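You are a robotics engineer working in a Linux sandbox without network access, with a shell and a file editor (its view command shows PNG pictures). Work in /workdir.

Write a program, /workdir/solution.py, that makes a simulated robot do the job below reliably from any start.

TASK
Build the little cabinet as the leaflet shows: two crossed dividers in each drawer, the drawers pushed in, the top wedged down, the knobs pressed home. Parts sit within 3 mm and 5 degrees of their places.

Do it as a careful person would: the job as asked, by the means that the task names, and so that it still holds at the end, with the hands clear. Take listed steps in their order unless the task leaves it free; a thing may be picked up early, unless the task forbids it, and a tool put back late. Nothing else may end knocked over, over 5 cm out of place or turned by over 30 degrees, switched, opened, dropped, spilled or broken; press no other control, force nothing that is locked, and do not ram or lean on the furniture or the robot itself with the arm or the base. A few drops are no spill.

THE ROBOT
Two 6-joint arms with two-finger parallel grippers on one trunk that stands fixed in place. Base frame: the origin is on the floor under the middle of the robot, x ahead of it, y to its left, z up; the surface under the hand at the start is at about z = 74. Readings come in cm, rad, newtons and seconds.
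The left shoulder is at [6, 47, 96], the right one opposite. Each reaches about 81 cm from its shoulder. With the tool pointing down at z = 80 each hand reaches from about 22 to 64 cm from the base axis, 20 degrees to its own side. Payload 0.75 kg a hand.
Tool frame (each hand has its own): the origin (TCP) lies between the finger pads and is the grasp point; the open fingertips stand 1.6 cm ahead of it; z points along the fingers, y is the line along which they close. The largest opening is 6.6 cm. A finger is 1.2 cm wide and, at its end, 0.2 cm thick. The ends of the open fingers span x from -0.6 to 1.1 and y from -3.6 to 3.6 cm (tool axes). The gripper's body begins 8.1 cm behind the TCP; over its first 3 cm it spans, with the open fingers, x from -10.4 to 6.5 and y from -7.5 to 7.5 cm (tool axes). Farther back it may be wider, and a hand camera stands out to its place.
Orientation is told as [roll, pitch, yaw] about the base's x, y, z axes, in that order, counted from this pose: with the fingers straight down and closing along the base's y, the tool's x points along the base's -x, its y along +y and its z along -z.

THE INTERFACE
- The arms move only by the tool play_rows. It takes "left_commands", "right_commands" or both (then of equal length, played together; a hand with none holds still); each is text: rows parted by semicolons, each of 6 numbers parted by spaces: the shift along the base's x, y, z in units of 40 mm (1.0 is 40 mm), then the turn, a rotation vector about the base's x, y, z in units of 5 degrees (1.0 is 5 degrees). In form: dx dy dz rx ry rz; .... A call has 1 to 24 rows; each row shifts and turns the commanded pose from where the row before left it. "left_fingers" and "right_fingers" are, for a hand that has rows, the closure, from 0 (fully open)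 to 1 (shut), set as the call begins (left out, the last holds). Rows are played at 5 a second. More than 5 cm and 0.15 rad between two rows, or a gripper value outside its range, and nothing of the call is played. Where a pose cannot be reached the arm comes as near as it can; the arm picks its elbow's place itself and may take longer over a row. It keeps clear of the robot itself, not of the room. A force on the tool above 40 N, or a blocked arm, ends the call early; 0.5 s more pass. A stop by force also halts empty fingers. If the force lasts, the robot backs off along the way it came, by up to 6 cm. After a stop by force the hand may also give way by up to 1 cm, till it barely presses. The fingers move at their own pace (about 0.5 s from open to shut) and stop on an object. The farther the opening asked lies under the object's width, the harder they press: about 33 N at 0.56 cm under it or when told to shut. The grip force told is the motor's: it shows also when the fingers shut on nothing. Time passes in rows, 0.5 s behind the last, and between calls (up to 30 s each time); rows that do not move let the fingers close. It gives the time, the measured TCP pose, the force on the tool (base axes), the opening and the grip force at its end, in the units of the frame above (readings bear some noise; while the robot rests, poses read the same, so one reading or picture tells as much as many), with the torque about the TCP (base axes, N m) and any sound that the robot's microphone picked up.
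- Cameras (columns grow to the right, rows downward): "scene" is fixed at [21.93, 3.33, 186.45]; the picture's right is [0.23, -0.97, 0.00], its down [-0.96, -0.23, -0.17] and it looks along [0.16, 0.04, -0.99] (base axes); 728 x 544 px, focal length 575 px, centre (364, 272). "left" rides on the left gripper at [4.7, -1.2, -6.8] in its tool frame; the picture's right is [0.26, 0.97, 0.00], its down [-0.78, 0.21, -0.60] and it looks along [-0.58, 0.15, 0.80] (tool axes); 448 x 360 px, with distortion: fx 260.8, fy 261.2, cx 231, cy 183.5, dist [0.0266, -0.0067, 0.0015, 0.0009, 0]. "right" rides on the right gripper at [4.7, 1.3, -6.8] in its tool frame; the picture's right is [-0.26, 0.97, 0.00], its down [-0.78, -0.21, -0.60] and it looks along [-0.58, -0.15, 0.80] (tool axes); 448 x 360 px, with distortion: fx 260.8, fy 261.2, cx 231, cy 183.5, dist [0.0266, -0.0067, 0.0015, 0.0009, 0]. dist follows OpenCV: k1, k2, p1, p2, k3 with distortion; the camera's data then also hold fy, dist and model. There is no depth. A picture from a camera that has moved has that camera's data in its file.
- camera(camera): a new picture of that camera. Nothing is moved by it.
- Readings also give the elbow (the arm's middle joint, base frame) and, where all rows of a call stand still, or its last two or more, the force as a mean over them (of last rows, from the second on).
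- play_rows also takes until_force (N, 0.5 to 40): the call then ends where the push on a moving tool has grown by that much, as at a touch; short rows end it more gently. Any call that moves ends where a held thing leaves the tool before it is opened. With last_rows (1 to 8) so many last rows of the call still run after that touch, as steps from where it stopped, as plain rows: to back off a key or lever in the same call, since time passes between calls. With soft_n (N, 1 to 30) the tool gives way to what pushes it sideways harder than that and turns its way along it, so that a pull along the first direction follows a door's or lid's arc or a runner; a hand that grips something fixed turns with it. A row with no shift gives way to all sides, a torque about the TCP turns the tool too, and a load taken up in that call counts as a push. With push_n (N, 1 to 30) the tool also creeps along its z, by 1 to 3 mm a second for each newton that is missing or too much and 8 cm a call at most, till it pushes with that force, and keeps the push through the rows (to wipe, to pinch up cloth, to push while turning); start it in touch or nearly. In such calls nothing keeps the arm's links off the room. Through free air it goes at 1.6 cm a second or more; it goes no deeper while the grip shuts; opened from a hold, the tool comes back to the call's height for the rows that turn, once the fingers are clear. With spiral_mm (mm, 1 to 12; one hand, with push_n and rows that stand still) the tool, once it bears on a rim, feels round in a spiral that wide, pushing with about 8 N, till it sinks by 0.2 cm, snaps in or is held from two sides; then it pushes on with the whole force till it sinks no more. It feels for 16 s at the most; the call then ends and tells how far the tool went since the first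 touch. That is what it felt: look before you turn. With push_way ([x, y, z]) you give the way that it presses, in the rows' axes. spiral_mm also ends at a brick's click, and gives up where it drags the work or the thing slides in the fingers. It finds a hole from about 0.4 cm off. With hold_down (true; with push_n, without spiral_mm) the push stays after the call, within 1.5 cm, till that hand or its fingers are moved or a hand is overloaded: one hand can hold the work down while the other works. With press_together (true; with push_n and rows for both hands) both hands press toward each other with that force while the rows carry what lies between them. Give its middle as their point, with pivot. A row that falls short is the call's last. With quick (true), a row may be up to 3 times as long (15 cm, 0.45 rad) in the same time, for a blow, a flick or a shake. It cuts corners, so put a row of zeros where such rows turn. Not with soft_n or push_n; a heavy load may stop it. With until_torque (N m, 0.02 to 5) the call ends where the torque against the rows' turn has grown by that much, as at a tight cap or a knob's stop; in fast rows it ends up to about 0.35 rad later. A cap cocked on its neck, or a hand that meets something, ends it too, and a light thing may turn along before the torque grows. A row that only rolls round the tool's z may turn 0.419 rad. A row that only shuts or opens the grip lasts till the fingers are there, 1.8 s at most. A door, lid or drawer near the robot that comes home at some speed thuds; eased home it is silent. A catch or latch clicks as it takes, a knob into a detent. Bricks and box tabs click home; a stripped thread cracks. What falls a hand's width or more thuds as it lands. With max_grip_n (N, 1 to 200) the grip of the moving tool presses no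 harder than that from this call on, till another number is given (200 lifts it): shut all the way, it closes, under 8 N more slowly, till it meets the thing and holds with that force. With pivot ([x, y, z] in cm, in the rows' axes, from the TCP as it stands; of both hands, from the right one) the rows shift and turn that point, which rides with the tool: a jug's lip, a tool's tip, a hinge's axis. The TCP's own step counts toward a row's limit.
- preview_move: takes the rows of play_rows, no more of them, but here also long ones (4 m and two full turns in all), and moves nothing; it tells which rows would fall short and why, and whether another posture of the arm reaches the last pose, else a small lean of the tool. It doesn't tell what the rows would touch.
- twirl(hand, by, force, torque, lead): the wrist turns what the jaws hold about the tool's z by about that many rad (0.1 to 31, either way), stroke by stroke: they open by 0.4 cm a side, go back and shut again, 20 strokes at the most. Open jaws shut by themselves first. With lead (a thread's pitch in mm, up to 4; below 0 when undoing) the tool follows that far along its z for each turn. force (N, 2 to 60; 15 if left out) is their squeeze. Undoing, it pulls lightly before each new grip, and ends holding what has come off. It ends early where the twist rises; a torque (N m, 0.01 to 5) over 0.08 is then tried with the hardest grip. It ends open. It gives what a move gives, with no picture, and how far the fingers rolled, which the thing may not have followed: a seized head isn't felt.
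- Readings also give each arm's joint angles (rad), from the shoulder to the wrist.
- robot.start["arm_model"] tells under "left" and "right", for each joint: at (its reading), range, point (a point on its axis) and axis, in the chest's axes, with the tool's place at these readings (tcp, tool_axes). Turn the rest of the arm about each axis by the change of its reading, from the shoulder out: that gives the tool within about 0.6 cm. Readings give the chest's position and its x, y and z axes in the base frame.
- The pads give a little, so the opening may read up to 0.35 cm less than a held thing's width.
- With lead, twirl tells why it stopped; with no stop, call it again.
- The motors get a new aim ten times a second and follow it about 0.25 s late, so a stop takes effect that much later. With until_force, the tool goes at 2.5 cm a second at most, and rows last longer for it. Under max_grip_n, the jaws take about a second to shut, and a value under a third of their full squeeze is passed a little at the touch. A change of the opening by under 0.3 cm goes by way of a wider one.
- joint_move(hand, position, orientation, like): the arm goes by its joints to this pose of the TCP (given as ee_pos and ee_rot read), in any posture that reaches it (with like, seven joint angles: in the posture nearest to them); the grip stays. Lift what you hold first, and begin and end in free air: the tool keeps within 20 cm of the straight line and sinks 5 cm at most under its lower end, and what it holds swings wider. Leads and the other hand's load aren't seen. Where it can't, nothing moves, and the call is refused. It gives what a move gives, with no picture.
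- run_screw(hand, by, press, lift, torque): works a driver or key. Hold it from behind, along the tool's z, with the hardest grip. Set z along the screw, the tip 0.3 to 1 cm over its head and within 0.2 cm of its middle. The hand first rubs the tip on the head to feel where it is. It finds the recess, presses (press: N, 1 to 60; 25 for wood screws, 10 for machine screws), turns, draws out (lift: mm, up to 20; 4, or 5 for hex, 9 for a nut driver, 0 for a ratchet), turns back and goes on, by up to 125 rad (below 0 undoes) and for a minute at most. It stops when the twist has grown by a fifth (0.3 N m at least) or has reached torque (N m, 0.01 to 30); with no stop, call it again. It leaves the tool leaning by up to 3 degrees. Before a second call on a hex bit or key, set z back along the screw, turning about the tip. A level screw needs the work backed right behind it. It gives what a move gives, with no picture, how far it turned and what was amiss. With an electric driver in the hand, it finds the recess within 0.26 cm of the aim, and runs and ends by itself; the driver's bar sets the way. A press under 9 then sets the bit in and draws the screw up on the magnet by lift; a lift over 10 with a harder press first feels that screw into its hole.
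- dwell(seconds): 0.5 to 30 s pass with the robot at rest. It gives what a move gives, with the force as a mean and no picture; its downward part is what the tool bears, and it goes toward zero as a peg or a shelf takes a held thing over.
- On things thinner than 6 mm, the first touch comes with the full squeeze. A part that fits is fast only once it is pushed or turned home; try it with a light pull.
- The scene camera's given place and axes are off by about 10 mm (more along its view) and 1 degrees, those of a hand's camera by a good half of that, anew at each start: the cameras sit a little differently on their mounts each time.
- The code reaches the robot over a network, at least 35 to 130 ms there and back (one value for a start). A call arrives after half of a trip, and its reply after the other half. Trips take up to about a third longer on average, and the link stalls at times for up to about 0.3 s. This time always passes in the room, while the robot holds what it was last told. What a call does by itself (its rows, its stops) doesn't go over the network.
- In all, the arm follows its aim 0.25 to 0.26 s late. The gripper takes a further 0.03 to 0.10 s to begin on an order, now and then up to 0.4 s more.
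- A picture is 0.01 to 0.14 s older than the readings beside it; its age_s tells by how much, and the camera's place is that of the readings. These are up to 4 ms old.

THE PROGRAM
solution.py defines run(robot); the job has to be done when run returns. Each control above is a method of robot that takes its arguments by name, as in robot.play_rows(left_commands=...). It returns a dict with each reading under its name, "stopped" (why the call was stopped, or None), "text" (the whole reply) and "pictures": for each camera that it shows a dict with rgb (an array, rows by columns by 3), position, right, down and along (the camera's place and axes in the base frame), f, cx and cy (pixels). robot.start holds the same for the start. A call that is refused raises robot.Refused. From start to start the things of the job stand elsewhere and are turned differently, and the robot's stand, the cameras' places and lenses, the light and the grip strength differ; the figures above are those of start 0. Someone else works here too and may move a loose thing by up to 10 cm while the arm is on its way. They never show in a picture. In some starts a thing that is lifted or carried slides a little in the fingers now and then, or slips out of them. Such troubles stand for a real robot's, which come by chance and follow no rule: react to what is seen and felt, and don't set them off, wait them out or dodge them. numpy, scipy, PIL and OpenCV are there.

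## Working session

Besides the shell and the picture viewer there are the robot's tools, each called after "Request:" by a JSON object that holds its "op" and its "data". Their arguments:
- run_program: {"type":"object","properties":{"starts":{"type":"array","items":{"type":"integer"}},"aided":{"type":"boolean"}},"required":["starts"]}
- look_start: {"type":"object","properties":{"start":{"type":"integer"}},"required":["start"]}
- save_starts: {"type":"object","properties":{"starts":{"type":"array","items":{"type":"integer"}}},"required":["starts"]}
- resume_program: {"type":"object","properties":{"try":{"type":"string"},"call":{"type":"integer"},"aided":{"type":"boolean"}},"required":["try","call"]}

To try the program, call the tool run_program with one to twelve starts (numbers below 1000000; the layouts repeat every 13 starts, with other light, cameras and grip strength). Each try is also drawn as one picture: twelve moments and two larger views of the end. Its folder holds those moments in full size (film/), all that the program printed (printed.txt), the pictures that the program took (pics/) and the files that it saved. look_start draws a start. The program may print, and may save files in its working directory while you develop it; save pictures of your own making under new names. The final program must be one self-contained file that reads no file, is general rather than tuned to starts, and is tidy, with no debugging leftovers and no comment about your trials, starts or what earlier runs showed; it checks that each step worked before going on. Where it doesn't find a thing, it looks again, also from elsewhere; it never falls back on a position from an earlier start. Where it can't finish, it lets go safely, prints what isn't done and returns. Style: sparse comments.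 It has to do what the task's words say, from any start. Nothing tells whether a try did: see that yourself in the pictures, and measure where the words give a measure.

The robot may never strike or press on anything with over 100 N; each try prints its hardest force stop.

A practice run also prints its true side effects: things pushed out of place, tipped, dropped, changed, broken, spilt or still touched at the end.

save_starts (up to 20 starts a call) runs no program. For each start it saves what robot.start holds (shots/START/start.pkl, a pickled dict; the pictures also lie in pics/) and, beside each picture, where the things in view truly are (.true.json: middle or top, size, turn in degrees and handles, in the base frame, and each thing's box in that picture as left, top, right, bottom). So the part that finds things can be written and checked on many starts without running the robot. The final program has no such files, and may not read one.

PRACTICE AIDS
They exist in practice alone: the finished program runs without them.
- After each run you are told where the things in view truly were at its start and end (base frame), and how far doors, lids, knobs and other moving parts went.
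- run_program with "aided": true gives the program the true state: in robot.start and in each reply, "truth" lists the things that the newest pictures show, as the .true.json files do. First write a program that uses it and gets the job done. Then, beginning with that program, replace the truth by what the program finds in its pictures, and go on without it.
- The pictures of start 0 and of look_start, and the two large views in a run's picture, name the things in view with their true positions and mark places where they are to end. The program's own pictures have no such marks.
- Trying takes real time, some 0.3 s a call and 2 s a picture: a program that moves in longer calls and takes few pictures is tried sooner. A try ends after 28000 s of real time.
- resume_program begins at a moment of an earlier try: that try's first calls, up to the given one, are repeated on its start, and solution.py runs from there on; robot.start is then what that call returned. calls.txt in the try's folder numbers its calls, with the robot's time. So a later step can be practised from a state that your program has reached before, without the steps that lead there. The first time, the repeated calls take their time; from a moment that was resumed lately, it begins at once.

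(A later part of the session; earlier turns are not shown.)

```bash
cd /workdir; cat x3.py x_dev.py mock.py t35.py
```

```text
def run(robot):
    cfg = json.load(open('/workdir/cfg.json'))
    if cfg.get('resume'):
        j = load_state(cfg['resume'], robot); j.n = 500
    else:
        j = Dev(robot)
        if not j.step('begin', j.begin): return
    S = dev_steps(j); names = [n for n, _ in S]
    for name, f in S[names.index(cfg.get('first', 'foot')):names.index(cfg.get('last', 'check')) + 1]:
        if not j.step(name, f): break
    if cfg.get('last', 'check') == 'check': j.leave()
import pickle, os, sys, time, traceback, io, json
np.set_printoptions(precision=2, suppress=True, linewidth=200)
_G = globals()
def _names():
    N = {}
    for k, v in list(_G.items()):
        if isinstance(v, Shape) or (isinstance(v, type) and v.__module__ == Shape.__module__): N.setdefault(id(v), k)
    for k in ('SIDES', 'FINGERS'):
        for s in (1, -1): N[id(_G[k][s])] = f'{k}[{s}]'
    return N
def save_state(obj, f, robot=None):
    N = _names()
    class P(pickle.Pickler):
        def persistent_id(self, o):
            if o is robot and o is not None: return 'ROBOT'
            return N.get(id(o))
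    with open(f, 'wb') as h: P(h, 4).dump(obj)
def load_state(f, robot=None):
    class U(pickle.Unpickler):
        def persistent_load(self, k): return robot if k == 'ROBOT' else eval(k, _G)
    j = U(open(f, 'rb')).load()
    for a in j.arms: a.__dict__.setdefault('trail', []); a.__dict__.setdefault('adrift', False); a.__dict__.setdefault('angles', None); a.__dict__.setdefault('force', np.zeros(3))
    F = j.all_of(FOOT)
    for t in j.things + j.spots + j.fixtures:
        if 'seat' not in t.__dict__:
            t.seat = None
            if t.parent in F and t.shape is DRAWER: t.seat = drawer_seat(F[0], int(round(t.local[2, 3] / 4.6)))
            elif t.parent in F and t.shape is WEDGE: t.seat = wedge_seat(F[0], int(np.sign(t.local[1, 3])))
            elif t.parent and t.root in F: t.seat = Seat(t.local, t.parent)
    j.__dict__.setdefault('snaps', 0); j.__dict__.setdefault('fast', set())
    return j
def _vget(self):
    d = dict(self.__dict__); d.pop('image'); d['_maps'] = {}; return d
def _vset(self, d):
    self.__dict__.update(d)
    self.image = cv2.GaussianBlur(self.rgb.astype(np.float32), (0, 0), 0.7)
    self.image *= 110 / max(50.0, float(np.percentile(self.image, 65)))
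View.__getstate__, View.__setstate__ = _vget, _vset
def overlay(v, things, sc=1.4, step=4):
    im = cv2.resize(np.ascontiguousarray(v.rgb[:, :, ::-1]), None, fx=sc, fy=sc, interpolation=cv2.INTER_CUBIC)
    o = Outline(v, things, things, (), step)
    for p in (o.pixels + 0.5) * sc - 0.5: cv2.circle(im, (int(p[0] * 16), int(p[1] * 16)), 9, (255, 0, 0), -1, cv2.LINE_AA, 4)
    return im[::-1, ::-1].copy() if v.size[0] < 500 else im
def log(*a):
    with open('log.txt', 'a') as f: print(*a, file=f)
def start_number():
    try: return int(os.getcwd().split('start')[-1].split('/')[0].split('_')[0])
    except Exception: return None
_why = ['']
def _tinit(self, text): _why[0] = text; Exception.__init__(self, text)
Trouble.__init__ = _tinit
class Dev(Job):
    n = 0; looked = 0; calls = 0; t = 0.0; last = {}
    def take(self, reply):
        self.calls += 1; self.t = reply['time']; self.last = {k: v for k, v in reply.items() if k not in ('pictures', 'arm_model')}
        txt = reply.get('text', '')
        if reply.get('stopped') or any(w in txt.lower() for w in ('sound', 'click', 'thud', 'heard')):
            log('   !!', self.calls - 1, reply.get('stopped'), [l[:120] for l in txt.splitlines() if not l.startswith(('left', 'right', 'chest', 'time', 'stop'))])
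        return super().take(reply)
    def view(self, arm=None):
        self.calls += 1
        robot = self.robot; dev = self
        class Spy:
            def camera(s, camera):
                r = robot.camera(camera=camera); dev.truth = r.get('truth') or []; return r
        self.robot = Spy()
        try: return super().view(arm)
        finally: self.robot = robot
    truth = []
    def true_of(self, x):
        key = x.name.split()[-1]; key = {'drawer': 'drawer box'}.get(key, key)
        c = [t for t in self.truth if t['name'].endswith(key) and norm(vec(*t['centre']) - middle_of(x)) < 3 and (x.shape not in (LONG_DIVIDER, SHORT_DIVIDER) or t['name'] == x.name)]
        return min(c, key=lambda t: norm(vec(*t['centre']) - middle_of(x))) if c else None
    def versus(self, x, ref):
        t, r = self.true_of(x), ref and self.true_of(ref)
        if not t: return ''
        off = vec(*t['centre']) - middle_of(x) - ((vec(*r['centre']) - middle_of(ref)) * (1, 1, 0) if r else 0)
        z = apply(x.T, x.shape.corners)[:, 2]
        return 'TRUE-bel mm %s%s z %s/%s tilt %s' % (np.round(10 * off @ x.T[:3, :3]).astype(int), '' if r else '*', t['foot_top_z'], np.round([z.min(), z.max()], 1), t.get('tilt'))
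    def say(self, *a): log('%5.0f c%-4d' % (self.t, self.calls - 1), *a)
    def learn(self, views, near=False):
        self.n += 1; t = time.process_time(); self.looked = self.calls
        keep = getattr(self, 'views', None); self.views = views
        save_state(self, f'k{self.n:03d}.pkl', self.robot)
        before = {x: x.T for x in self.things}
        m = super().learn(views, near)
        for k, v in enumerate(views):
            im = overlay(v, self.things); cv2.putText(im, f'{self.n} t={self.t:.0f}', (5, 18), 0, 0.5, (0, 255, 255), 1)
            cv2.imwrite(f'o{self.n:03d}{"abc"[k]}.jpg', im)
        who = ''.join('L' if v.frame is self.left.camera else 'R' if v.frame is self.right.camera else 'S' for v in views)
        self.say(f' look {self.n}{who} {time.process_time() - t:.1f}s', ' '.join('%s %.2f(%.1f)' % (x.name.replace(' ', '_')[:8], s, 10 * np.linalg.norm(
            apply(x.T, x.shape.corners) - apply(before[x], x.shape.corners), axis=1).max()) for x, s in m.items() if s < 0.5 or np.abs(x.T - before[x]).max() > 0.035))
        return m
    def force(self, arm): return np.array(self.last[arm.side + '_ft_force'])
    def lag(self, arm, seat):
        s, b = super().lag(arm, seat)
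        if getattr(self, 'lastlag', None) != (self.calls, self.n): self.say('   lag %.2f/%.1f' % (s, seat.depth), 'beside', np.round(10 * b, 1), 'deg', np.round(rotvec((inv(seat.T) @ arm.held.T)[:3, :3]) / DEG, 1), 'F', self.force(arm), self.versus(arm.held, seat.parent) if self.looked == self.calls else '')
        self.lastlag = (self.calls, self.n)
        return s, b
    def grasp(self, thing, plan):
        T = thing.T @ plan.like @ plan.grip.T
        self.say('GRASP', thing.name, plan.arm.side, 'cost %.2f lean %.0f short %.1f' % (plan.cost, math.acos(min(1, -T[2, 2])) / DEG, plan.short), 'tip', apply(plan.grip.T, FINGER_TIP), 'z', plan.grip.T[:3, 2], 'x', plan.grip.T[:3, 0])
        super().grasp(thing, plan)
        D = thing.local @ plan.grip.T @ pose(FINGER_TIP)
        self.say('  closed gap', plan.arm.gap, 'grip', self.last[plan.arm.side + '_gripper_force'], 'off mm', 10 * (D[:3, 3] - FINGER_TIP))
    def face(self, thing, way, plan, *a):
        T = thing.T @ plan.grip.T
        self.say('FACE', thing.name, plan.arm.side, 'cost %.2f' % plan.cost, 'tip', apply(plan.grip.T, FINGER_TIP), 'z', plan.grip.T[:3, 2], 'x', plan.grip.T[:3, 0], 'strength %.0f' % plan.arm.strength(plan.arm.joints(T), thing.T[:3, :3] @ way))
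        super().face(thing, way, plan, *a)
    def lean(self, arm, seat, beside):
        p = super().lean(arm, seat, beside)
        if beside[1] > 0.8: self.front = p
        self.say('   lean', np.round(10 * beside, 1), 'sunk %.2f' % ((p - self.front) @ seat.way), 'F', self.force(arm)); self.lag(arm, seat)
        return p
    bearing = None
    def bear(self, arm, thing, way, *a):
        self.bearing = apply(arm.tool.T, FINGER_TIP); self.say('BEAR', arm.side, 'strength %.1f' % arm.strength(arm.q, way))
        try: return super().bear(arm, thing, way, *a)
        finally: self.bearing = None
    def play(self, aims, gap=None):
        super().play(aims, gap); arm = next(iter(aims))
        if self.bearing is not None:
            self.say('   bear F', self.force(arm), 'moved', apply(arm.tool.T, FINGER_TIP) - self.bearing, 'other', self.force(self.other(arm)))
            if self.truth and self.spy:
                self.view(arm); self.say('      ', [(t['name'][-4:], t['centre']) for t in self.truth if t['name'] in ('drawer knob', 'cabinet foot', 'tusk wedge') and norm(vec(*t['centre'][:2]) - self.the(FOOT).place[:2]) < 12])
    spy = False
    def find_in_hand(self, arm):
        r = super().find_in_hand(arm)
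        D = arm.held.local @ arm.plan.grip.T @ pose(FINGER_TIP)
        self.say('   in hand%s mm' % (' SLID' if r > 0.35 else ''), 10 * (D[:3, 3] - FINGER_TIP), 'deg', rotvec(D[:3, :3]) / DEG, 'gap', arm.gap, arm.held.name, self.versus(arm.held, None))
        return r
    def choose_site(self):
        t = time.process_time(); T = super().choose_site(); self.say('SITE', T[:2, 3], round(yaw_of(T) / DEG), '%.0fs' % (time.process_time() - t)); return T
    def release(self, arm, *a):
        if not self.holds(arm): self.say('SLIPPED OUT', arm.held.name, arm.gap)
        super().release(arm, *a)
    def recover(self, afresh):
        self.say('RECOVER', afresh, self.why, [a.gap for a in self.arms]); print('(%s)' % self.why, end=' ')
        self.nrec += 1
        if self.nrec > self.maxrec: raise RuntimeError('too many')
        super().recover(afresh)
    nrec = 0; maxrec = 4
    @property
    def why(self): return _why[0]
    def step(self, name, f, *a):
        t = self.t; self.say('=====', name)
        try:
            r = f(*a) if name == 'begin' else self.attempt(f, *a); print(name, '%.0f' % (self.t - t), end='; '); self.checkpoint(name); return True
        except Trouble as e:
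            print(name, 'TROUBLE', e, end='; '); self.say('TROUBLE', e, [a.gap for a in self.arms]); return False
        except Exception:
            print(name, 'CRASH', traceback.format_exc()[-400:] if self.nrec <= self.maxrec else ''); log(traceback.format_exc()); return False
    def checkpoint(self, name):
        save_state(self, f'cp_{self.calls - 1:04d}_{name.replace(" ", "_")}.pkl', self.robot)
    def snap(self, arm, tag):
        v = self.view(arm); self.views = [v]; save_state(self, f's_{tag}.pkl', self.robot)
        cv2.imwrite(f's_{tag}.jpg', overlay(v, self.things))
NAMES_SHORT = 'foot sideL sideR back div0l div0s div1l div1s div2l div2s drawer0 drawer1 drawer2 top wedge1 wedge-1 knob0 knob1 knob2 check'.split()
def dev_steps(j):
    if not hasattr(j, 'S'): j.S = [(f.__name__, a) for _, f, *a in j.steps()]
    return [(n, lambda f=f, a=a: getattr(j, f)(*a)) for n, (f, a) in zip(NAMES_SHORT, j.S)]
exec(open('/workdir/dev.py').read())
KNOBS={0:[(50.6,-24),(36,-42.3),(40,13.2)],1:[(72.3,-22.4),(49,-30),(44,-42)],2:[(45,-23.5),(59.5,-33),(51.2,-41.8)],3:[(66.5,-10.5),(38.9,-38.7),(61,-31.8)],4:[(47.9,-33),(72,-30),(35,-37)],
 5:[(65,-19.7),(55.5,-22.6),(49.7,-24)],6:[(62,-38.2),(38,-40.7),(34,-48)],7:[(68.9,-32.7),(62.5,-41.5),(49,-48)],8:[(31.2,-51.8),(23.7,-3),(36.3,-46.8)],9:[(64.4,-28.6),(42.7,-33),(55,-40)],10:[(32.2,-40.2),(38,-43),(63,-15)],11:[(50,-24),(42,-33),(35,-34)],12:[(60,-24.8),(35,-32.2),(55,-35)]}
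WEDGES={9:[(32.7,-47.8,5),(46.4,-49.4,9)]}
class FakeRobot:
    def __init__(s,n): s.start=start(n)
class Mock(Job):
    verbose=True
    def __init__(s,n):
        s.n=n;s.t=0;s.calls=0;s.pics=0;s.worst=9;s.trace=[]
        super().__init__(FakeRobot(n))
    def place_joints(s,arm,T):
        arm.q=inverse(arm.side,T);arm.refresh();s.t+=2
    def follow(s,arm,qs,gap=None,force=(0,0,0)):
        s.t+=0.2*len(qs)+0.6;s.calls+=1
        if gap is not None:
            arm.gap=gap if gap>0 else s._w
        arm.q=np.array(qs[-1]);arm.refresh()
    def play(s,aims,gap=None): s.t+=1
    def bear(s,arm,thing,way,*a):
        if arm.held: s.slide(arm,moved(arm.tool.T,0.4*way))
        s.trace.append(('F',arm.side[0],arm.strength(arm.q,way)))
        if arm.strength(arm.q,way)>20: s.fast.add(thing)
    def tell(s,what,thing,plan,T):
        if s.verbose: print('    %s %s %s cost %.2f lean %.0f short %.1f'%(what,thing.name,plan.arm.side,plan.cost,math.acos(min(1,-T[2,2]))/DEG,plan.short),'tip',apply(plan.grip.T,FINGER_TIP).round(1),'z',plan.grip.T[:3,2].round(1),'x',plan.grip.T[:3,0].round(1))
        s.trace.append((what+thing.name,plan.arm.side[0],plan.cost))
    def grasp(s,thing,plan):
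        s._w=plan.grip.width;s.tell('',thing,plan,thing.T@plan.like@plan.grip.T)
        super().grasp(thing,plan);s._w=0
    def face(s,thing,way,plan,*a):
        super().face(thing,way,plan,*a)
        if plan: s.tell('push',thing,plan,thing.T@plan.grip.T)
        return plan
    def find_in_hand(s,arm): return 0
    def learn(s,views,near=False): return {t:1.0 for t in s.things}
    def lean(s,arm,seat,beside):
        p=super().lean(arm,seat,beside);return p-0.3*seat.way*(beside[1]>0.8)
    def look(s,*arms):
        s.pics+=len(arms);s.views=[];return {t:1.0 for t in s.things}
    def setup(s):
        for arm in s.arms: s.place_joints(arm,PARKED[arm.side])
        n=s.n;W=[]
        for t in truth(n):
            x,y,z=t['centre'];a=(t['yaw']+90)*DEG;nm=t['name']
            M=None
            if nm=='cabinet foot': M=[part(FOOT)]
            if nm=='cabinet top': M=[part(TOP)]
            if nm=='drawer box': M=[part(DRAWER)]
            if nm=='tusk wedge': W.append((x,y,t['yaw']))
            if nm=='cabinet back':
                M=panel_rack();y+=6.2;a=0;s.add(part(KNOB_BLOCK,flat(x-15,y-16.5,74)),spread(0.1,0.01))
            if M:
                M[0].local=flat(x,y,0,a)@M[0].local
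                for m in M: s.add(m,spread(0.1,0.01))
        for x,y,a in WEDGES.get(n,W): s.add(part(WEDGE,flat(x,y,74,(a+180)*DEG)),spread(0.1,0.01))
        for x,y in KNOBS[n]: s.add(part(KNOB,flat(x,y,0)@RESTS[KNOB][0]),spread(0.1,0.01))
        x,y,z=[t for t in truth(n) if t['name']=='long divider'][0]['centre']
        M=divider_rack();M[0].local=flat(x+11.22,y,74)
        for m in M: s.add(m,spread(0.1,0.01))
        R=s.the(PANEL_RACK).place;edge=R[0]-27.3
        s.table=(FIELD[...,0]>edge)&(FIELD[...,1]>-45)&(FIELD[...,0]<75)
        s.fixtures.append(Frame(np.eye(4),None,Shape(pieces=[[(x+0.25*r,y+R[1]+13.5,74+r) for x,y in((R[0]+19,7),(R[0]+19,50),(90,7),(90,50)) for r in(0,30)]])))
if __name__=='__main__':
  Mock.verbose='-q' not in sys.argv
  for n in [int(a) for a in sys.argv[1:] if a.isdigit()]:
    m=Mock(n);m.setup();t00=time.time()
    for name,f in dev_steps(m):
        t=time.time();t0=m.t
        try: f()
        except Trouble as e: print('  !!',name,e);break
        if m.verbose: print('  ',name,'cpu %.1f sim %.0f'%(time.time()-t,m.t-t0))
    F=m.the(FOOT);print(n,'site',F.place[:2].round(0),round(yaw_of(F.T)/DEG),'sim %.0f cpu %.0f'%(m.t,time.time()-t00),' '.join('%s:%s%.1f'%(a.replace(' ','')[:5],b,c) for a,b,c in m.trace))
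exec(open('/workdir/mock.py').read().split("if __name__")[0])
for n in (4,5):
  m=Mock(n);m.setup();site=flat(42,8,76.2)
  for w in m.in_the_way(site,RESTS,CLEARING):
    print(n,w.name,w.place)
    kind=KINDS[w.shape];grips=kind.grips+kind.table_grips
    tools=w.T@kind.likes@np.array([g.T for g in grips])[:,None]
    for arm in m.arms:
        qs,s=arm.reach(tools,backed(tools,STAND_OFF),pose(LIFT*EZ)@tools)
        for g,k in zip(*np.nonzero(np.isfinite(s))):
            c=m.room_at(arm,w,w.T,qs[g,k,:2],grips[g].opening)
            with imagined(*[(t,moved(t.T,-50*EZ),None) for t in m.all_of(BACK,*SIDES.values())]): c2=m.clearance(arm,qs[g,k,:2],grips[g].opening,alone=True).min()
            if c2>-0.2: print('  ',arm.side,g,k,apply(grips[g].T,FINGER_TIP).round(1),grips[g].T[:3,2].round(2),grips[g].T[:3,0].round(1),'strain %.1f room %.1f %.2f'%(s[g,k],c,c2))
    P=m.free_places(w,vec(34,-14),[Frame(site,None,CLEARING)]);print(len(P),'places',sum(m.plan(w,m.placings(w,Seat(T))) is not None for T,_ in P[::10]))
```

```bash
cd /workdir; cat src/h_bench.py src/i_survey.py; ls shots | head -30
```

```text
PARKED = {"left": pose((27, 56, 107), TOOL_DOWN), "right": pose((28, -52, 107), TOOL_DOWN)}
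FAR = 3.0


class Trouble(Exception):
    """A step did not work; the job looks again and tries anew."""


def least_gap(cloud, radii, things, floor=True):
    """For each set of points, its least distance from the things and the table, up to FAR."""
    gaps = np.minimum((cloud[..., 2] - radii).min(1) - TABLE, FAR) if floor else np.full(len(cloud), FAR)
    low, high = (cloud - radii[:, None]).min(1) - FAR, (cloud + radii[:, None]).max(1) + FAR
    for thing in things:
        T, shape = thing.T, thing.shape
        middle, half = apply(T, shape.middle), np.abs(T[:3, :3]) @ (shape.high - shape.middle)
        sets = np.nonzero(np.all((low < middle + half) & (high > middle - half), 1))[0]
        if len(sets):
            local = apply(inv(T), cloud[sets])
            beyond = np.abs(local - shape.middle) - (shape.high - shape.middle)
            apart = np.maximum(np.maximum(beyond[..., 0], beyond[..., 1]), beyond[..., 2])
            near = apart - radii < gaps[sets, None]
            if near.any():
                apart[near] = np.maximum(apart[near], shape.distance(local[near]))
            gaps[sets] = np.minimum(gaps[sets], (apart - radii).min(1))
    return gaps


def shortest_path(ends, batches, cost, passable):
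    """Nodes that lead from one end to the other, with more batches of them taken as needed; None if none do."""
    nodes, known = list(ends), {}
    for batch in batches:
        nodes += batch
        costs = np.array([[cost(a, b) for b in nodes] for a in nodes])
        for _ in range(100):
            for (i, j), free in known.items():
                if not free:
                    costs[i, j] = costs[j, i] = 0
            before = dijkstra(costs, indices=1, return_predecessors=True)[1]
            if before[0] < 0:
                break
            path = [0]
            while path[-1] != 1:
                path.append(before[path[-1]])
            for i, j in zip(path, path[1:]):
                if (i, j) not in known:
                    known[i, j] = passable(nodes[i], nodes[j])
                if not known[i, j]:
                    break
            else:
                return [nodes[i] for i in path]
    return None


def rows_between(a, b):
    """About how many rows a straight run of the joints takes."""
    d = b - a
    return max(math.hypot(55 * d[0], 45 * d[1] + 25 * d[2], 22 * d[2], 12 * d[3], 15 * d[4]) / 4.5,
               math.hypot(abs(d[0]) * 0.5 + abs(d[5]) + 0.7 * abs(d[3]), d[1] + d[2] + d[4]) / 0.15)


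def eased(count):
    share = np.arange(1, count + 1) / count
    return 0.2 * share + 0.8 * share ** 2 * (3 - 2 * share)


def lying(T, shift, turn, rise=0.0, tilt=0.0):
    """Covariance, in a thing's own axes, of shifts and turns on the table."""
    return spread_about(pose(R=T[:3, :3].T), (shift, shift, rise), (tilt, tilt, turn))


class Bench:
    """The robot, what it believes about the table, and the means to look and to move."""

    def __init__(self, robot):
        self.robot = robot
        self.left, self.right = self.arms = [Arm("left"), Arm("right")]
        self.belief = Belief(self.arms)
        self.things, self.spots, self.fixtures, self.table = [], [], [Frame(np.eye(4), None, STAND)], None
        self.scene_camera = Frame(given_pose(robot.start["pictures"]["scene"]))
        self.belief.reset(self.scene_camera, spread((0.8, 0.8, 1.3), 0.015))
        self.rng, self.snaps, self.fast = np.random.default_rng(0), 0, set()
        self.take(robot.start)

    def take(self, reply):
        for arm in self.arms:
            arm.read(reply)
        self.snaps += "snap" in reply["text"]
        return reply

    def other(self, arm):
        return self.right if arm is self.left else self.left

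    def add(self, thing, covariance):
        self.things.append(thing)
        self.belief.reset(thing, covariance)

    # Looking

    def view(self, arm=None):
        name = "scene" if arm is None else arm.side
        picture = self.robot.camera(camera=name)["pictures"][name]
        if arm is None:
            return View(picture, self.scene_camera, self.left.body + self.right.body)
        arm.read_picture(picture)
        self.belief.loosen(arm, ARM_DRIFT)
        return View(picture, arm.camera, arm.fingers + self.other(arm).body)

    def fit(self, views, skip=(), near=False):
        """The best match of all things in view, not yet believed."""
        shown = [thing for thing in self.things if not any(thing.rides_on(frame) for frame in skip)]
        counts = sum(np.bincount(Outline(view, shown, self.things, step=8).owner, minlength=len(shown))
                     for view in views)
        shown = [thing for thing, count in zip(shown, counts) if count > 3]
        free = self.belief.movers([view.frame for view in views] + shown)
        fit = Fit(views, shown, self.things, free, self.belief.prior(free)[1])
        doubt = 0 if near else fit.doubt()
        if not shown:
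            return fit
        if doubt > 6:
            return fit.search(6, 8000)
        return fit.search(2, 1500) if doubt > 1.8 else fit.refine((4, 3, 2))

    def learn(self, views, near=False):
        """Updates the belief from the views; tells how well each thing in them matched."""
        for thing in self.things:
            if thing.parent is None:
                self.belief.loosen(thing, lying(thing.T, 0.006, 0.0006))
        fit = self.fit(views, near=near)
        matches = fit.matches()
        poor = [thing for thing, share in matches.items() if share < (0.4 if thing.parent else 0.52)]
        if poor:
            fit.restore()
            fit = self.fit(views, poor, near)
        if fit.overall() > 0.5:
            self.belief.absorb(fit)
            return matches
        fit.restore()
        return dict.fromkeys(matches, 0.0)

    def look(self, *arms):
        self.views = [self.view(arm) for arm in arms]
        return self.learn(self.views)

    # Keeping clear

    def cargo(self, arm):
        back = inv(arm.tool.T)
        return [(thing.shape, back @ thing.T) for thing in self.things if thing.rides_on(arm.tool)]

    def obstacles(self, skip=()):
        return [thing for thing in self.things + self.spots + self.fixtures
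                if not any(thing.rides_on(frame) for frame in skip)]

    def clearance(self, arm, qs, gap=None, cargo=(), skip=(), alone=False):
        """The least distance of the arm from everything else, at each posture."""
        cloud, radii = arm.cloud(qs, arm.gap if gap is None else gap, cargo)
        gaps = least_gap(cloud, radii, self.obstacles([arm.tool, *skip]))
        return gaps if alone else np.minimum(gaps, least_gap(cloud, radii + 1.5, self.other(arm).body, False))

    def route(self, arm, goal, gap, margin=1.8, effort=7):
        """Postures that lead to the goal by straight runs of the joints; None if there is no way."""
        cargo, ends = self.cargo(arm), np.array([arm.q, goal])
        at_ends = np.minimum(self.clearance(arm, ends, gap, cargo) - 0.15, margin / 3)
        if at_ends[1] < -0.4:
            return None
        places = np.array([arm.pose_at(q)[:3, 3] for q in ends])
        upright = arm.held is not None and arm.held.shape is DRAWER

        def free(qs):
            poses = np.array([arm.pose_at(q) for q in qs])
            away = np.linalg.norm(poses[:, None, :3, 3] - places, axis=2)
            clear = self.clearance(arm, qs, gap, cargo) > np.minimum((at_ends + margin * away / 8).min(1), margin)
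            return clear & ((poses @ arm.held.local)[:, 2, 2] > 0.85) if upright else clear

        def passable(a, b):
            qs = np.linspace(a, b, 3 + int(rows_between(a, b) * 2.5))
            return all(free(qs[k::3]).all() for k in (1, 2, 0))

        def kept(qs):
            qs = [q for q in qs if q is not None and np.all(q > JOINT_LOW) and np.all(q < JOINT_HIGH)]
            return list(itertools.compress(qs, free(qs))) if qs else []

        def batches():
            yield []
            poses = [arm.pose_at(q) for q in ends]
            yield kept([arm.solve(moved(T, way)) for T in poses for way in (
                4 * EZ, 10 * EZ, 18 * EZ, vec(-3, 0, 4), vec(-4, 0, 16), -6 * T[:3, 2], -13 * T[:3, 2])]
                + [q - vec(0, lift, 0, 0, -lift * (q[4] < 1.6), 0) for q in ends for lift in (0.15, 0.35)])
            yield kept(arm.trail[-16:])
            for count in (10, 20, 30, 40):
                mixed = ends[0] + (ends[1] - ends[0]) * self.rng.uniform(size=(2 * count, 6))
                yield kept([arm.solve(moved(T, way)) for T in poses for way in self.rng.normal(5 * EZ, 4, (count // 2, 3))]
                           + list(self.rng.normal(mixed - vec(0, 0.35, 0, 0, 0, 0), vec(0.35, 0.3, 0.3, 0.2, 0.3, 0.2))))
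        return shortest_path(ends, itertools.islice(batches(), effort), lambda a, b: rows_between(a, b) + 2, passable)

    # Moving

    def place_joints(self, arm, T):
        """Sets the commanded pose anew, wherever it was."""
        self.take(self.robot.joint_move(hand=arm.side, position=T[:3, 3].tolist(), orientation=to_rpy(T[:3, :3]),
                                        like=arm.angles))
        arm.aim, arm.bias, arm.adrift = T, np.zeros(6), False

    def cast_off(self, *arms):
        """Notes that the robot has changed the arms' commanded poses to about where they are."""
        for arm in arms:
            arm.aim, arm.bias, arm.adrift = forward(arm.side, arm.q)[0], np.zeros(6), True

    def anchor(self):
        """In free air, makes the commanded poses known again."""
        for arm in self.arms:
            if arm.adrift:
                self.place_joints(arm, forward(arm.side, arm.command(arm.q, 0))[0])

    def rows(self, arm, aims):
        rows = []
        for q in aims:
            T = forward(arm.side, q)[0]
            shift, turn = between(arm.aim, T)
            count = 1 + int(max(norm(shift) / 4.9, norm(turn) / 0.148))
            rows += [" ".join(f"{v / count:.6f}" for v in (*(shift / 4), *(turn / DEG / 5)))] * count
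            arm.aim = T
        return rows

    def play(self, aims, gap=None):
        """Sends each of the arms through its commanded postures."""
        rows = {arm.side: self.rows(arm, qs) for arm, qs in aims.items()}
        count = max(map(len, rows.values()))
        fingers = {} if gap is None else {side + "_fingers": float(np.clip(1 - gap / OPEN, 0, 1)) for side in rows}
        for first in range(0, count, 24):
            commands = {side + "_commands": ";".join((own + ["0 0 0 0 0 0"] * (count - len(own)))[first:first + 24])
                        for side, own in rows.items()}
            reply = self.take(self.robot.play_rows(**commands, **fingers))
            if reply["stopped"]:
                self.cast_off(*self.arms)
                raise Trouble(f"a move was stopped: {reply['stopped']}")

    def follow(self, arm, qs, gap=None, force=(0, 0, 0)):
        """Runs through the postures, one a row, making up for sag and friction."""
        at, aims = arm.q, []
        for q in qs:
            sense = np.clip((q - at) / 0.002, -1, 1)
            at = np.where(np.abs(sense) == 1, q, at)
            aims.append(arm.command(q, sense, force))
        self.play({arm: aims}, gap)

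    def travel(self, arm, goal, gap=None, make_room=True):
        """Goes to a posture by a free way; the other arm makes room if it must."""
        if goal is None:
            raise Trouble(f"the {arm.side} arm cannot reach")
        path = self.route(arm, goal, gap, effort=2)
        if path is None and make_room:
            self.park(self.other(arm))
        path = path or self.route(arm, goal, gap, effort=5) or self.route(arm, goal, gap, 1.0)
        if path is None:
            raise Trouble(f"the {arm.side} arm finds no free way")
        self.run_along(arm, path, gap)

    def run_along(self, arm, path, gap=None):
        arm.trail += path[:-1]
        self.follow(arm, [a + (b - a) * share for a, b in zip(path, path[1:])
                          for share in eased(2 + int(1.3 * rows_between(a, b)))], gap)

    def park(self, arm):
        """Takes the arm out of the way; tells whether it moved."""
        goal = arm.solve(PARKED[arm.side])
        path = rows_between(arm.q, goal) > 1 and (self.route(arm, goal, None) or self.route(arm, goal, None, 1.0))
        if path:
            self.run_along(arm, path)
        return bool(path)

    def line(self, arm, start, end, step):
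        shift, turn = between(start, end)
        count = 1 + int(max(norm(shift), 15 * norm(turn)) / step)
        qs = [arm.joints(blend(start, end, (k + 1) / count)) for k in range(count)]
        if np.any(np.array(qs) < JOINT_LOW - 0.15) or np.any(np.array(qs) > JOINT_HIGH + 0.08):
            raise Trouble(f"the {arm.side} arm cannot reach")
        return qs

    def slide(self, arm, T, step=1.2, gap=None, force=(0, 0, 0)):
        """Moves the tool straight to a pose; the fingers go first."""
        self.follow(arm, [arm.q] * (0 if gap is None else 2) + self.line(arm, arm.tool.T, T, step), gap, force)

    def settle(self, arm, T, tolerance=0.1, point=FINGER_TIP, tries=3):
        """Corrects the tool in free air till a point on it is where it should be."""
        goal = arm.joints(T)
        for _ in range(tries):
            if norm(apply(T, point) - apply(arm.tool.T, point)) < tolerance:
                break
            moving = np.abs(goal - arm.q) > 0.002
            self.follow(arm, [goal])
            arm.bias += 0.3 * np.clip(goal - arm.q, -0.01, 0.01) * moving

    def rest(self, arm, gap=None, rows=2):
        """Stays where the arm is, without pressing, while the fingers move."""
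        self.follow(arm, [arm.q] * rows, gap)
NAMES = {FOOT: "foot", TOP: "top", DRAWER: "drawer", SIDES[1]: "left side", SIDES[-1]: "right side", BACK: "back",
         LONG_DIVIDER: "long divider", SHORT_DIVIDER: "short divider", WEDGE: "wedge", KNOB: "knob",
         PANEL_RACK: "panel rack", DIVIDER_RACK: "divider rack", KNOB_BLOCK: "block"}
QUARTER = math.pi / 2
# The ways in which the small parts lie, the usual one first.
RESTS = {WEDGE: [resting(WEDGE, turn) for turn in (np.zeros(3), EX * QUARTER, -EX * QUARTER,
                                                   rotvec(rot(EY * 0.098) @ rot(EX * math.pi)))],
         KNOB: [resting(KNOB, EY * turn) for turn in (QUARTER, 0.385, -QUARTER)]}


def part(shape, local=None, parent=None):
    return Frame(resting(shape) if local is None else local, parent, shape, NAMES[shape])


def panel_rack():
    rack = part(PANEL_RACK)
    return [rack, part(SIDES[1], pose((0, 6, 2.2)), rack), part(SIDES[-1], pose((0, -1.02, 2.2)), rack),
            part(BACK, moved(flat(0, -6.02, 0.55, -QUARTER), turn=0.037 * EX), rack)]


def divider_rack():
    rack = part(DIVIDER_RACK)
    return [rack] + [part((LONG_DIVIDER, SHORT_DIVIDER)[k % 2], pose((4.5 * k - 11.22, 0, 0.6)), rack) for k in range(6)]


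def middle_of(thing):
    return apply(thing.T, thing.shape.middle)


class Survey(Bench):
    """Finds the parts and learns the errors of the cameras and the arms."""

    def all_of(self, *shapes):
        return [thing for thing in self.things if thing.shape in shapes]

    def the(self, shape):
        return self.all_of(shape)[0]

    def find_mounts(self):
        for arm in self.arms:
            view = View(self.robot.start["pictures"][arm.side], arm.camera)
            Fit([view], arm.fingers, arm.fingers, [arm.camera], spread((0.5, 0.5, 0.9), 0.007), 3).search(4, 4000)

    def spot(self, view, members, yaws, besides=(), count=4):
        """Puts an assembly where the scene picture shows it; tells how well it matches there."""
        root, results = members[0], []
        root.local = rest = resting(root.shape)
        known = [thing for thing in self.things if thing not in members] + list(besides)
        for T in flat_places(view, members, np.array(yaws) * DEG, count, known):
            root.local = T @ rest
            fit = Fit([view], members, members + known, [root], lying(root.T, 0.6, 0.06), 3).refine((4, 3, 2))
            results.append((fit.score, fit.overall(), root.local))
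        _, match, root.local = max(results, key=lambda result: result[0])
        return match

    def spot_plates(self, view):
        """The top and the foot have one outline, so both ways of telling them apart are tried."""
        results = []
        for shapes in ((TOP, FOOT), (FOOT, TOP)):
            first, second = plates = [part(shape) for shape in shapes]
            matches = [self.spot(view, [first], range(0, 180, 5)), self.spot(view, [second], range(0, 180, 5), [first])]
            results.append(list(zip(plates, matches)))
        return max(results, key=lambda result: sum(match for _, match in result))

    def find_large_parts(self, view):
        def keep(members, match):
            if match < 0.55:
                raise Trouble(f"the {members[0].name} is not to be seen")
            self.add(members[0], lying(members[0].T, 6, 0.2, 0.02, 0.002))
            for member in members[1:]:
                self.add(member, spread(0.07, (0.015, 0.03 if member.shape is BACK else 0.01, 0.01)))
        self.things.clear()
        for members in ([part(DRAWER)] for _ in range(3)):
            keep(members, self.spot(view, members, range(0, 360, 5)))
        for plate, match in self.spot_plates(view):
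            keep([plate], match)
        for members in (panel_rack(), divider_rack(), [part(KNOB_BLOCK)]):
            keep(members, self.spot(view, members, range(-20, 21, 5)))
        self.learn([view], near=True)

    def find_again(self, view, root, match):
        """Searches a scene picture for a better place of a large part; tells how well it then matches."""
        members, before = [root] + [thing for thing in self.things if thing.parent and thing.root is root], root.local
        found = self.spot(view, members, yaw_of(before) / DEG + np.arange(-45, 46, 5))
        if found < max(0.65, match + 0.08) or norm(root.place - before[:3, 3]) > 20:
            root.local = before
            return match
        self.belief.reset(root, lying(root.T, 0.3, 0.03, 0.02, 0.002))
        self.learn([view], near=True)
        return found

    def astray(self, matches, limit):
        """The large parts on the table that do not match the pictures."""
        return [thing for thing, share in matches.items() if share < limit and thing.parent is None and thing.shape not in RESTS]

    def check_scene(self):
        """Looks at the whole table and finds anew what has been moved; tells whether all was found."""
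        matches = self.look(None)
        return all([self.find_again(self.views[0], thing, matches[thing]) > 0.55 for thing in self.astray(matches, 0.7)])

    def map_table(self, view):
        self.table, leaflet = table_and_leaflet(view, self.things)
        self.fixtures[1:] = [Frame(np.eye(4), None, leaflet)] if leaflet else []

    def candidates(self, view):
        """What may be a wedge or a knob in the view, the plainest first."""
        return [part(shape, flat(*place, 0, yaw or 0) @ RESTS[shape][0])
                for place, yaw in dark_spots(view, self.things, self.table) for shape in [KNOB if yaw is None else WEDGE]]

    def note_small_parts(self, view):
        self.spots = self.candidates(view)[:5 - len(self.all_of(WEDGE, KNOB))]

    def recognise(self, view, place):
        """The small part that a close view shows about a place, or None."""
        fits = []
        for shape, rests in RESTS.items():
            for k, rest in enumerate(rests):
                for yaw in range(0, 360, 360 if shape is KNOB and k != 1 else 30):
                    thing = part(shape, flat(*place[:2], 0, yaw * DEG) @ rest)
                    fit = Fit([view], [thing], self.things + [thing], [thing], lying(thing.T, 0.6, 0.15), 2.5)
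                    for twist in fit.guesses(1, 600):
                        fit.step_by(twist)
                        fits.append((fit.refine((4, 2)), 1.0 if k else 1.08))
        fits.sort(key=lambda entry: -entry[0].score * entry[1])
        fits = [(fit.search(2, 600), odds) for fit, odds in fits[:6]]
        if fits:
            best = max(fits, key=lambda entry: entry[0].score * entry[1])[0]
            if best.overall() > 0.55:
                return best.shown[0]
        return None

    def identify(self, spot):
        """Looks at a spot closely; gives the part that lies there, or None."""
        point, thing = middle_of(spot), None
        for arm in sorted(self.arms, key=lambda arm: norm(point - SHOULDER[arm.side])):
            across = spot.T[:3, 1] * (spot.shape is WEDGE)
            if arm.held is None and self.observe(arm, [spot], point, 15, lambda along: abs(along @ across) - 4 * abs(along[2] + 0.75)):
                self.look(arm)
                thing = self.recognise(self.views[0], point)
                if thing:
                    self.add(thing, lying(thing.T, 0.3, 0.05, 0.02, 0.002))
                    self.learn(self.views, near=True)
                    break
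        self.spots.remove(spot)
        return thing

    def overviews(self):
        """Views of the table: from the scene camera, then from the hands."""
        for arm in self.arms:
            self.park(arm)
        self.check_scene()
        yield self.views[0]
        for x, y in itertools.product((35, 58), (-38, -14, 10, 34)):
            arm = self.left if y > 0 else self.right
            if self.observe(arm, [], vec(x, y, TABLE), 32, lambda along: -4 * along[2]):
                self.look(arm)
                yield self.views[0]

    def find_small_part(self, shape):
        """Searches the table till a loose wedge or knob is known."""
        views = self.overviews()
        while all(thing.parent for thing in self.all_of(shape)):
            if self.spots:
                self.identify(min(self.spots, key=lambda spot: spot.shape is not shape))
            elif view := next(views, None):
                self.note_small_parts(view)
            else:
                raise Trouble(f"no {NAMES[shape]} is to be seen")

    def vantages(self, arm, point, distance):
        """Postures from which the hand's camera looks at the point, and the camera's pose at each."""
        for heading, lean, roll in itertools.product(range(0, 360, 30), (0, 22, 44, 66), (0, 60, 180, 300)):
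            if lean or not roll:
                T = pose(R=tool_axes(heading * DEG, lean * DEG, roll * DEG))
                camera = T @ arm.camera.local
                T[:3, 3] = point - distance * camera[:3, 2] - camera[:3, 3]
                q = arm.solve(T) if camera[2, 2] < -0.15 else None
                if q is not None:
                    yield q, T @ arm.camera.local

    def observe(self, arm, subjects, point, distance=17.0, liking=lambda along: 0.0):
        """Brings a hand's camera to where it sees most of the subjects' edges near the point."""
        near = [t for t in self.obstacles([arm.tool]) + self.other(arm).body
                if norm(middle_of(t) - point) < distance + t.shape.radius + 5]
        options = [(0.5 * strain(q[None]) + 0.02 * rows_between(arm.q, q) - liking(camera[:3, 2]) + extra, q, camera[:3, 3])
                   for scale, extra in ((1, 0), (1.4, 0.5), (2, 1.5)) for q, camera in self.vantages(arm, point, scale * distance)]
        rated = []
        for cost, q, eye in sorted(options, key=lambda option: option[0]):
            if len(rated) < 14 and self.clearance(arm, [q], None if arm.held else OPEN, self.cargo(arm))[0] > 1.5:
                for subject in subjects:
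                    points = apply(subject.T, subject.shape.samples(apply(inv(subject.T), eye), 0.04)[0])
                    points = points[np.linalg.norm(points - point, axis=1) < 0.55 * distance]
                    for thing in near:
                        points = points[~thing.shape.hides(apply(inv(thing.T), eye), apply(inv(thing.T), points))]
                    cost -= math.log(len(points) + 1) / len(subjects)
                rated.append((cost, q))
        for _, q in sorted(rated, key=lambda option: option[0])[:3]:
            path = self.route(arm, q, None if arm.held else OPEN)
            if path:
                self.run_along(arm, path, None if arm.held else OPEN)
                return True
        return False

    def find_arm_errors(self):
        """Looks at the parts from several sides with each hand."""
        foot, top, rack, dividers = map(self.the, (FOOT, TOP, PANEL_RACK, DIVIDER_RACK))
        drawers = sorted(self.all_of(DRAWER), key=lambda drawer: drawer.place[0])
        tours = {self.right: ((top, 20, 60), (foot, 80, 45), (rack, -20, 45), (top, 120, 70), (rack, 40, 70)),
                 self.left: ((drawers[1], -20, 60), (foot, -80, 45), (dividers, 20, 45), (drawers[0], -120, 70),
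                             (drawers[2], -40, 70))}
        for arm, tour in tours.items():
            good = 0
            for thing, heading, dip in tour:
                wanted = rot(EZ * heading * DEG) @ rot(EY * dip * DEG) @ EX
                if self.observe(arm, [thing], thing.place + EZ * (8 if thing is rack else 1), 27 if good < 2 else 22,
                                lambda along: 6 * along @ wanted):
                    good += self.look(arm).get(thing, 0) > 0.5
            self.park(arm)
            if good < 3:
                raise Trouble(f"the {arm.side} hand's camera does not find the parts")
0
1
10
11
12
2
3
4
5
6
7
8
9
```

```bash
cd /workdir; cat src/g_arm.py; python3 -c "
import cv2,numpy as np,glob
ims=[cv2.imread(glob.glob(f'shots/{n}/pics/*scene.png')[0]) for n in (0,4,5,8)]
cv2.imwrite('v/a.png',np.vstack([np.hstack(ims[:2]),np.hstack(ims[2:])]))"
```

```text
MOUNTS = {"left": pose((4.75, -1.25, -6.845), rot((-0.5442, -0.4183, 1.2642))),
          "right": pose((4.75, 1.25, -6.845), rot((-0.4491, -0.5826, 1.7588)))}
OPEN = 6.6
FINGER_TIP = vec(0.35, 0, 1.47)
# How far a joint stays off its command: per N m of the arm's weight, per N m of a push, and by its friction (rad).
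SAG, GIVE = vec(2.85, 2.85, 2.85, 8.2, 6.7, 12) / 1000, vec(12, 4.5, 5, 24, 12, 40) / 1000
FRICTION, FRICTION_BY_LOAD = vec(5.5, 3.8, 7.2, 2.4, 1.5, 6) / 1000, vec(0, 1.2, 0, 1.9, 1.7, 0) / 1000
# Doubt about the joints' zeros, the shoulder's pose and the fingers' pose on the wrist.
ARM_DOUBT = np.diag(np.repeat([0.012, 0.04, 0.6, 0.006, 0.2, 0.008], 3) ** 2)
ARM_DRIFT = np.diag(np.repeat([0, 0.0004, 0.01, 0, 0.01, 0.0004], 3) ** 2)
READING_DOUBT = spread(0.02, 0.001)


class Arm:
    """Where an arm truly is, from its readings and the errors found in them so far."""

    def __init__(self, side):
        self.side = side
        self.zero, self.base, self.tip = np.zeros(6), np.eye(4), np.eye(4)
        self.tool = Frame(np.eye(4), None, PALM)
        self.camera = Frame(MOUNTS[side], self.tool)
        self.fingers = [Frame(np.eye(4), self.tool, FINGERS[sign]) for sign in (1, -1)]
        self.limbs = [Frame(np.eye(4), None, LIMB), Frame(np.eye(4), None, LIMB)]
        self.body = [self.tool] + self.fingers + self.limbs
        self.q, self.angles, self.gap, self.force, self.trail = np.zeros(6), None, OPEN, np.zeros(3), []
        self.aim, self.bias, self.adrift = np.eye(4), np.zeros(6), False
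        self.held, self.plan, self.home, self.load = None, None, None, 0.0

    def read(self, reply):
        self.q = inverse(self.side, pose(reply[self.side + "_ee_pos"], from_rpy(reply[self.side + "_ee_rot"])))
        self.angles, self.gap = list(reply[self.side + "_joint angles"]), reply[self.side + "_finger_gap"]
        self.force = vec(*reply[self.side + "_ft_force"])
        self.refresh()

    def read_picture(self, picture):
        self.q = inverse(self.side, given_pose(picture) @ inv(MOUNTS[self.side]))
        self.refresh()

    def refresh(self):
        T, points, axes = forward(self.side, self.q + self.zero)
        self.tool.local = self.base @ T @ self.tip
        for finger, sign in zip(self.fingers, (1, -1)):
            finger.local = pose((0, sign * self.gap / 2, 0))
        for limb, start, end in zip(self.limbs, points[1:3], points[2:4]):
            along = unit(end - start)
            limb.local = self.base @ pose(start, np.column_stack([np.cross(axes[1], along), axes[1], along]))

    def pose_at(self, q):
        return self.base @ forward(self.side, q + self.zero)[0] @ self.tip

    def read_tip(self):
        return apply(forward(self.side, self.q)[0], FINGER_TIP)

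    def joints(self, T):
        return inverse(self.side, inv(self.base) @ T @ inv(self.tip)) - self.zero

    def solve(self, T):
        """Joint readings that bring the tool to a pose; None if it is out of reach."""
        q = self.joints(T)
        return q if np.all(q > JOINT_LOW) and np.all(q < JOINT_HIGH) else None

    def reach(self, *poses):
        """For arrays of poses that follow one another: the runs of joint readings, and the strain of each run."""
        qs = self.joints(np.stack(np.broadcast_arrays(*poses), -3))
        return qs, strain(qs)

    @contextlib.contextmanager
    def imagined(self, q):
        now, self.q = self.q, q
        self.refresh()
        try:
            yield
        finally:
            self.q = now
            self.refresh()

    def sensitivity(self):
        """How the tool's pose, in its own axes, changes with the arm's errors."""
        T = self.tool.local
        by_base = np.eye(6)
        by_base[:3, 3:] = -skew(T[:3, 3] - SHOULDER[self.side])
        moves = np.hstack([jacobian(self.side, self.q + self.zero), by_base])
        return np.hstack([np.kron(np.eye(2), T[:3, :3].T) @ moves, np.eye(6)])

    def nudge(self, change):
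        self.zero = self.zero + change[:6]
        self.base = moved(np.eye(4), change[6:9], change[9:12], SHOULDER[self.side]) @ self.base
        self.tip = self.tip @ pose(change[12:15], rot(change[15:]))
        self.refresh()

    def command(self, q, sense, force=(0, 0, 0)):
        """The aim under which the joints rest at q, each having come in the given sense, and press with a force."""
        T, points, axes = forward(self.side, q)
        torque, push = np.zeros(6), 0.01 * np.cross(axes, apply(T, FINGER_TIP) - points) @ force
        for mass, place, last in ((1.19, points[2], 1), (1.05, apply(T, (-1.2, 0, -10.2)), 5), (self.load, T[:3, 3], 5)):
            arms = place - points
            torque += 0.0981 * mass * (arms[:, 0] * axes[:, 1] - arms[:, 1] * axes[:, 0]) * (np.arange(6) <= last)
        return q + self.bias - SAG * torque + GIVE * push + sense * (FRICTION + FRICTION_BY_LOAD * np.abs(torque))

    def strength(self, q, way):
        """The force along a way beyond which the robot would take the arm for blocked."""
        give = self.command(q, 0, way) - self.command(q, 0)
        return min(0.112 / np.abs(give).max(), 7 / norm(jacobian(self.side, q)[:3] @ give))

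    def cloud(self, qs, gap, cargo=()):
        """Points on the hand, the forearm and the cargo at each posture, and the radius that each stands for."""
        fingers = [FINGERS[sign].skin(0.7) + (0, sign * gap / 2, 0) for sign in (1, -1)]
        groups = fingers + [apply(T, shape.skin(1.2)) for shape, T in cargo] + [PALM.skin(1.8)]
        local = np.concatenate(groups)
        radii = np.concatenate([np.zeros(len(local) - len(groups[-1])), np.full(len(groups[-1]), 0.4), np.full(9, 4.0)])
        cloud = []
        for q in qs:
            T, points, _ = forward(self.side, q + self.zero)
            cloud.append(np.concatenate([apply(self.base @ T @ self.tip, local), np.linspace(points[2], points[3], 9)]))
        return np.array(cloud), radii


class Belief:
    """One Kalman filter over the arms' errors, the scene camera and the poses of the things."""

    def __init__(self, arms):
        self.P, self.slots = np.zeros((0, 0)), {}
        self.owners = {arm.tool: arm for arm in arms}
        for arm in arms:
            self.reset(arm, ARM_DOUBT)

    def reset(self, key, covariance):
        if key not in self.slots:
            self.slots[key] = slice(len(self.P), len(self.P) + len(covariance))
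            self.P = np.pad(self.P, (0, len(covariance)))
        s = self.slots[key]
        self.P[s], self.P[:, s] = 0, 0
        self.P[s, s] = covariance

    def loosen(self, key, covariance):
        self.P[self.slots[key], self.slots[key]] += covariance

    def movers(self, frames):
        """The uncertain frames that these ride on."""
        found = []
        for frame in frames:
            while frame is not None:
                if frame not in found and (frame in self.slots or frame in self.owners):
                    found.append(frame)
                frame = frame.parent
        return found

    def prior(self, frames):
        A, noise = np.zeros((6 * len(frames), len(self.P))), 1e-9 * np.eye(6 * len(frames))
        for k, frame in enumerate(frames):
            rows = slice(6 * k, 6 * k + 6)
            if frame in self.owners:
                A[rows, self.slots[self.owners[frame]]] = self.owners[frame].sensitivity()
                noise[rows, rows] = READING_DOUBT
            else:
                A[rows, self.slots[frame]] = np.eye(6)
        return A, A @ self.P @ A.T + noise

    def absorb(self, fit):
        twist = np.concatenate([Frame(local).twist_to(frame.local) for frame, local in zip(fit.free, fit.origin)])
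        fit.restore()
        A, prior = self.prior(fit.free)
        gain = np.linalg.solve(prior, A @ self.P).T
        change = gain @ twist
        self.P -= gain @ (prior - fit.covariance) @ gain.T
        self.P = (self.P + self.P.T) / 2
        for key, s in self.slots.items():
            key.nudge(change[s])
```

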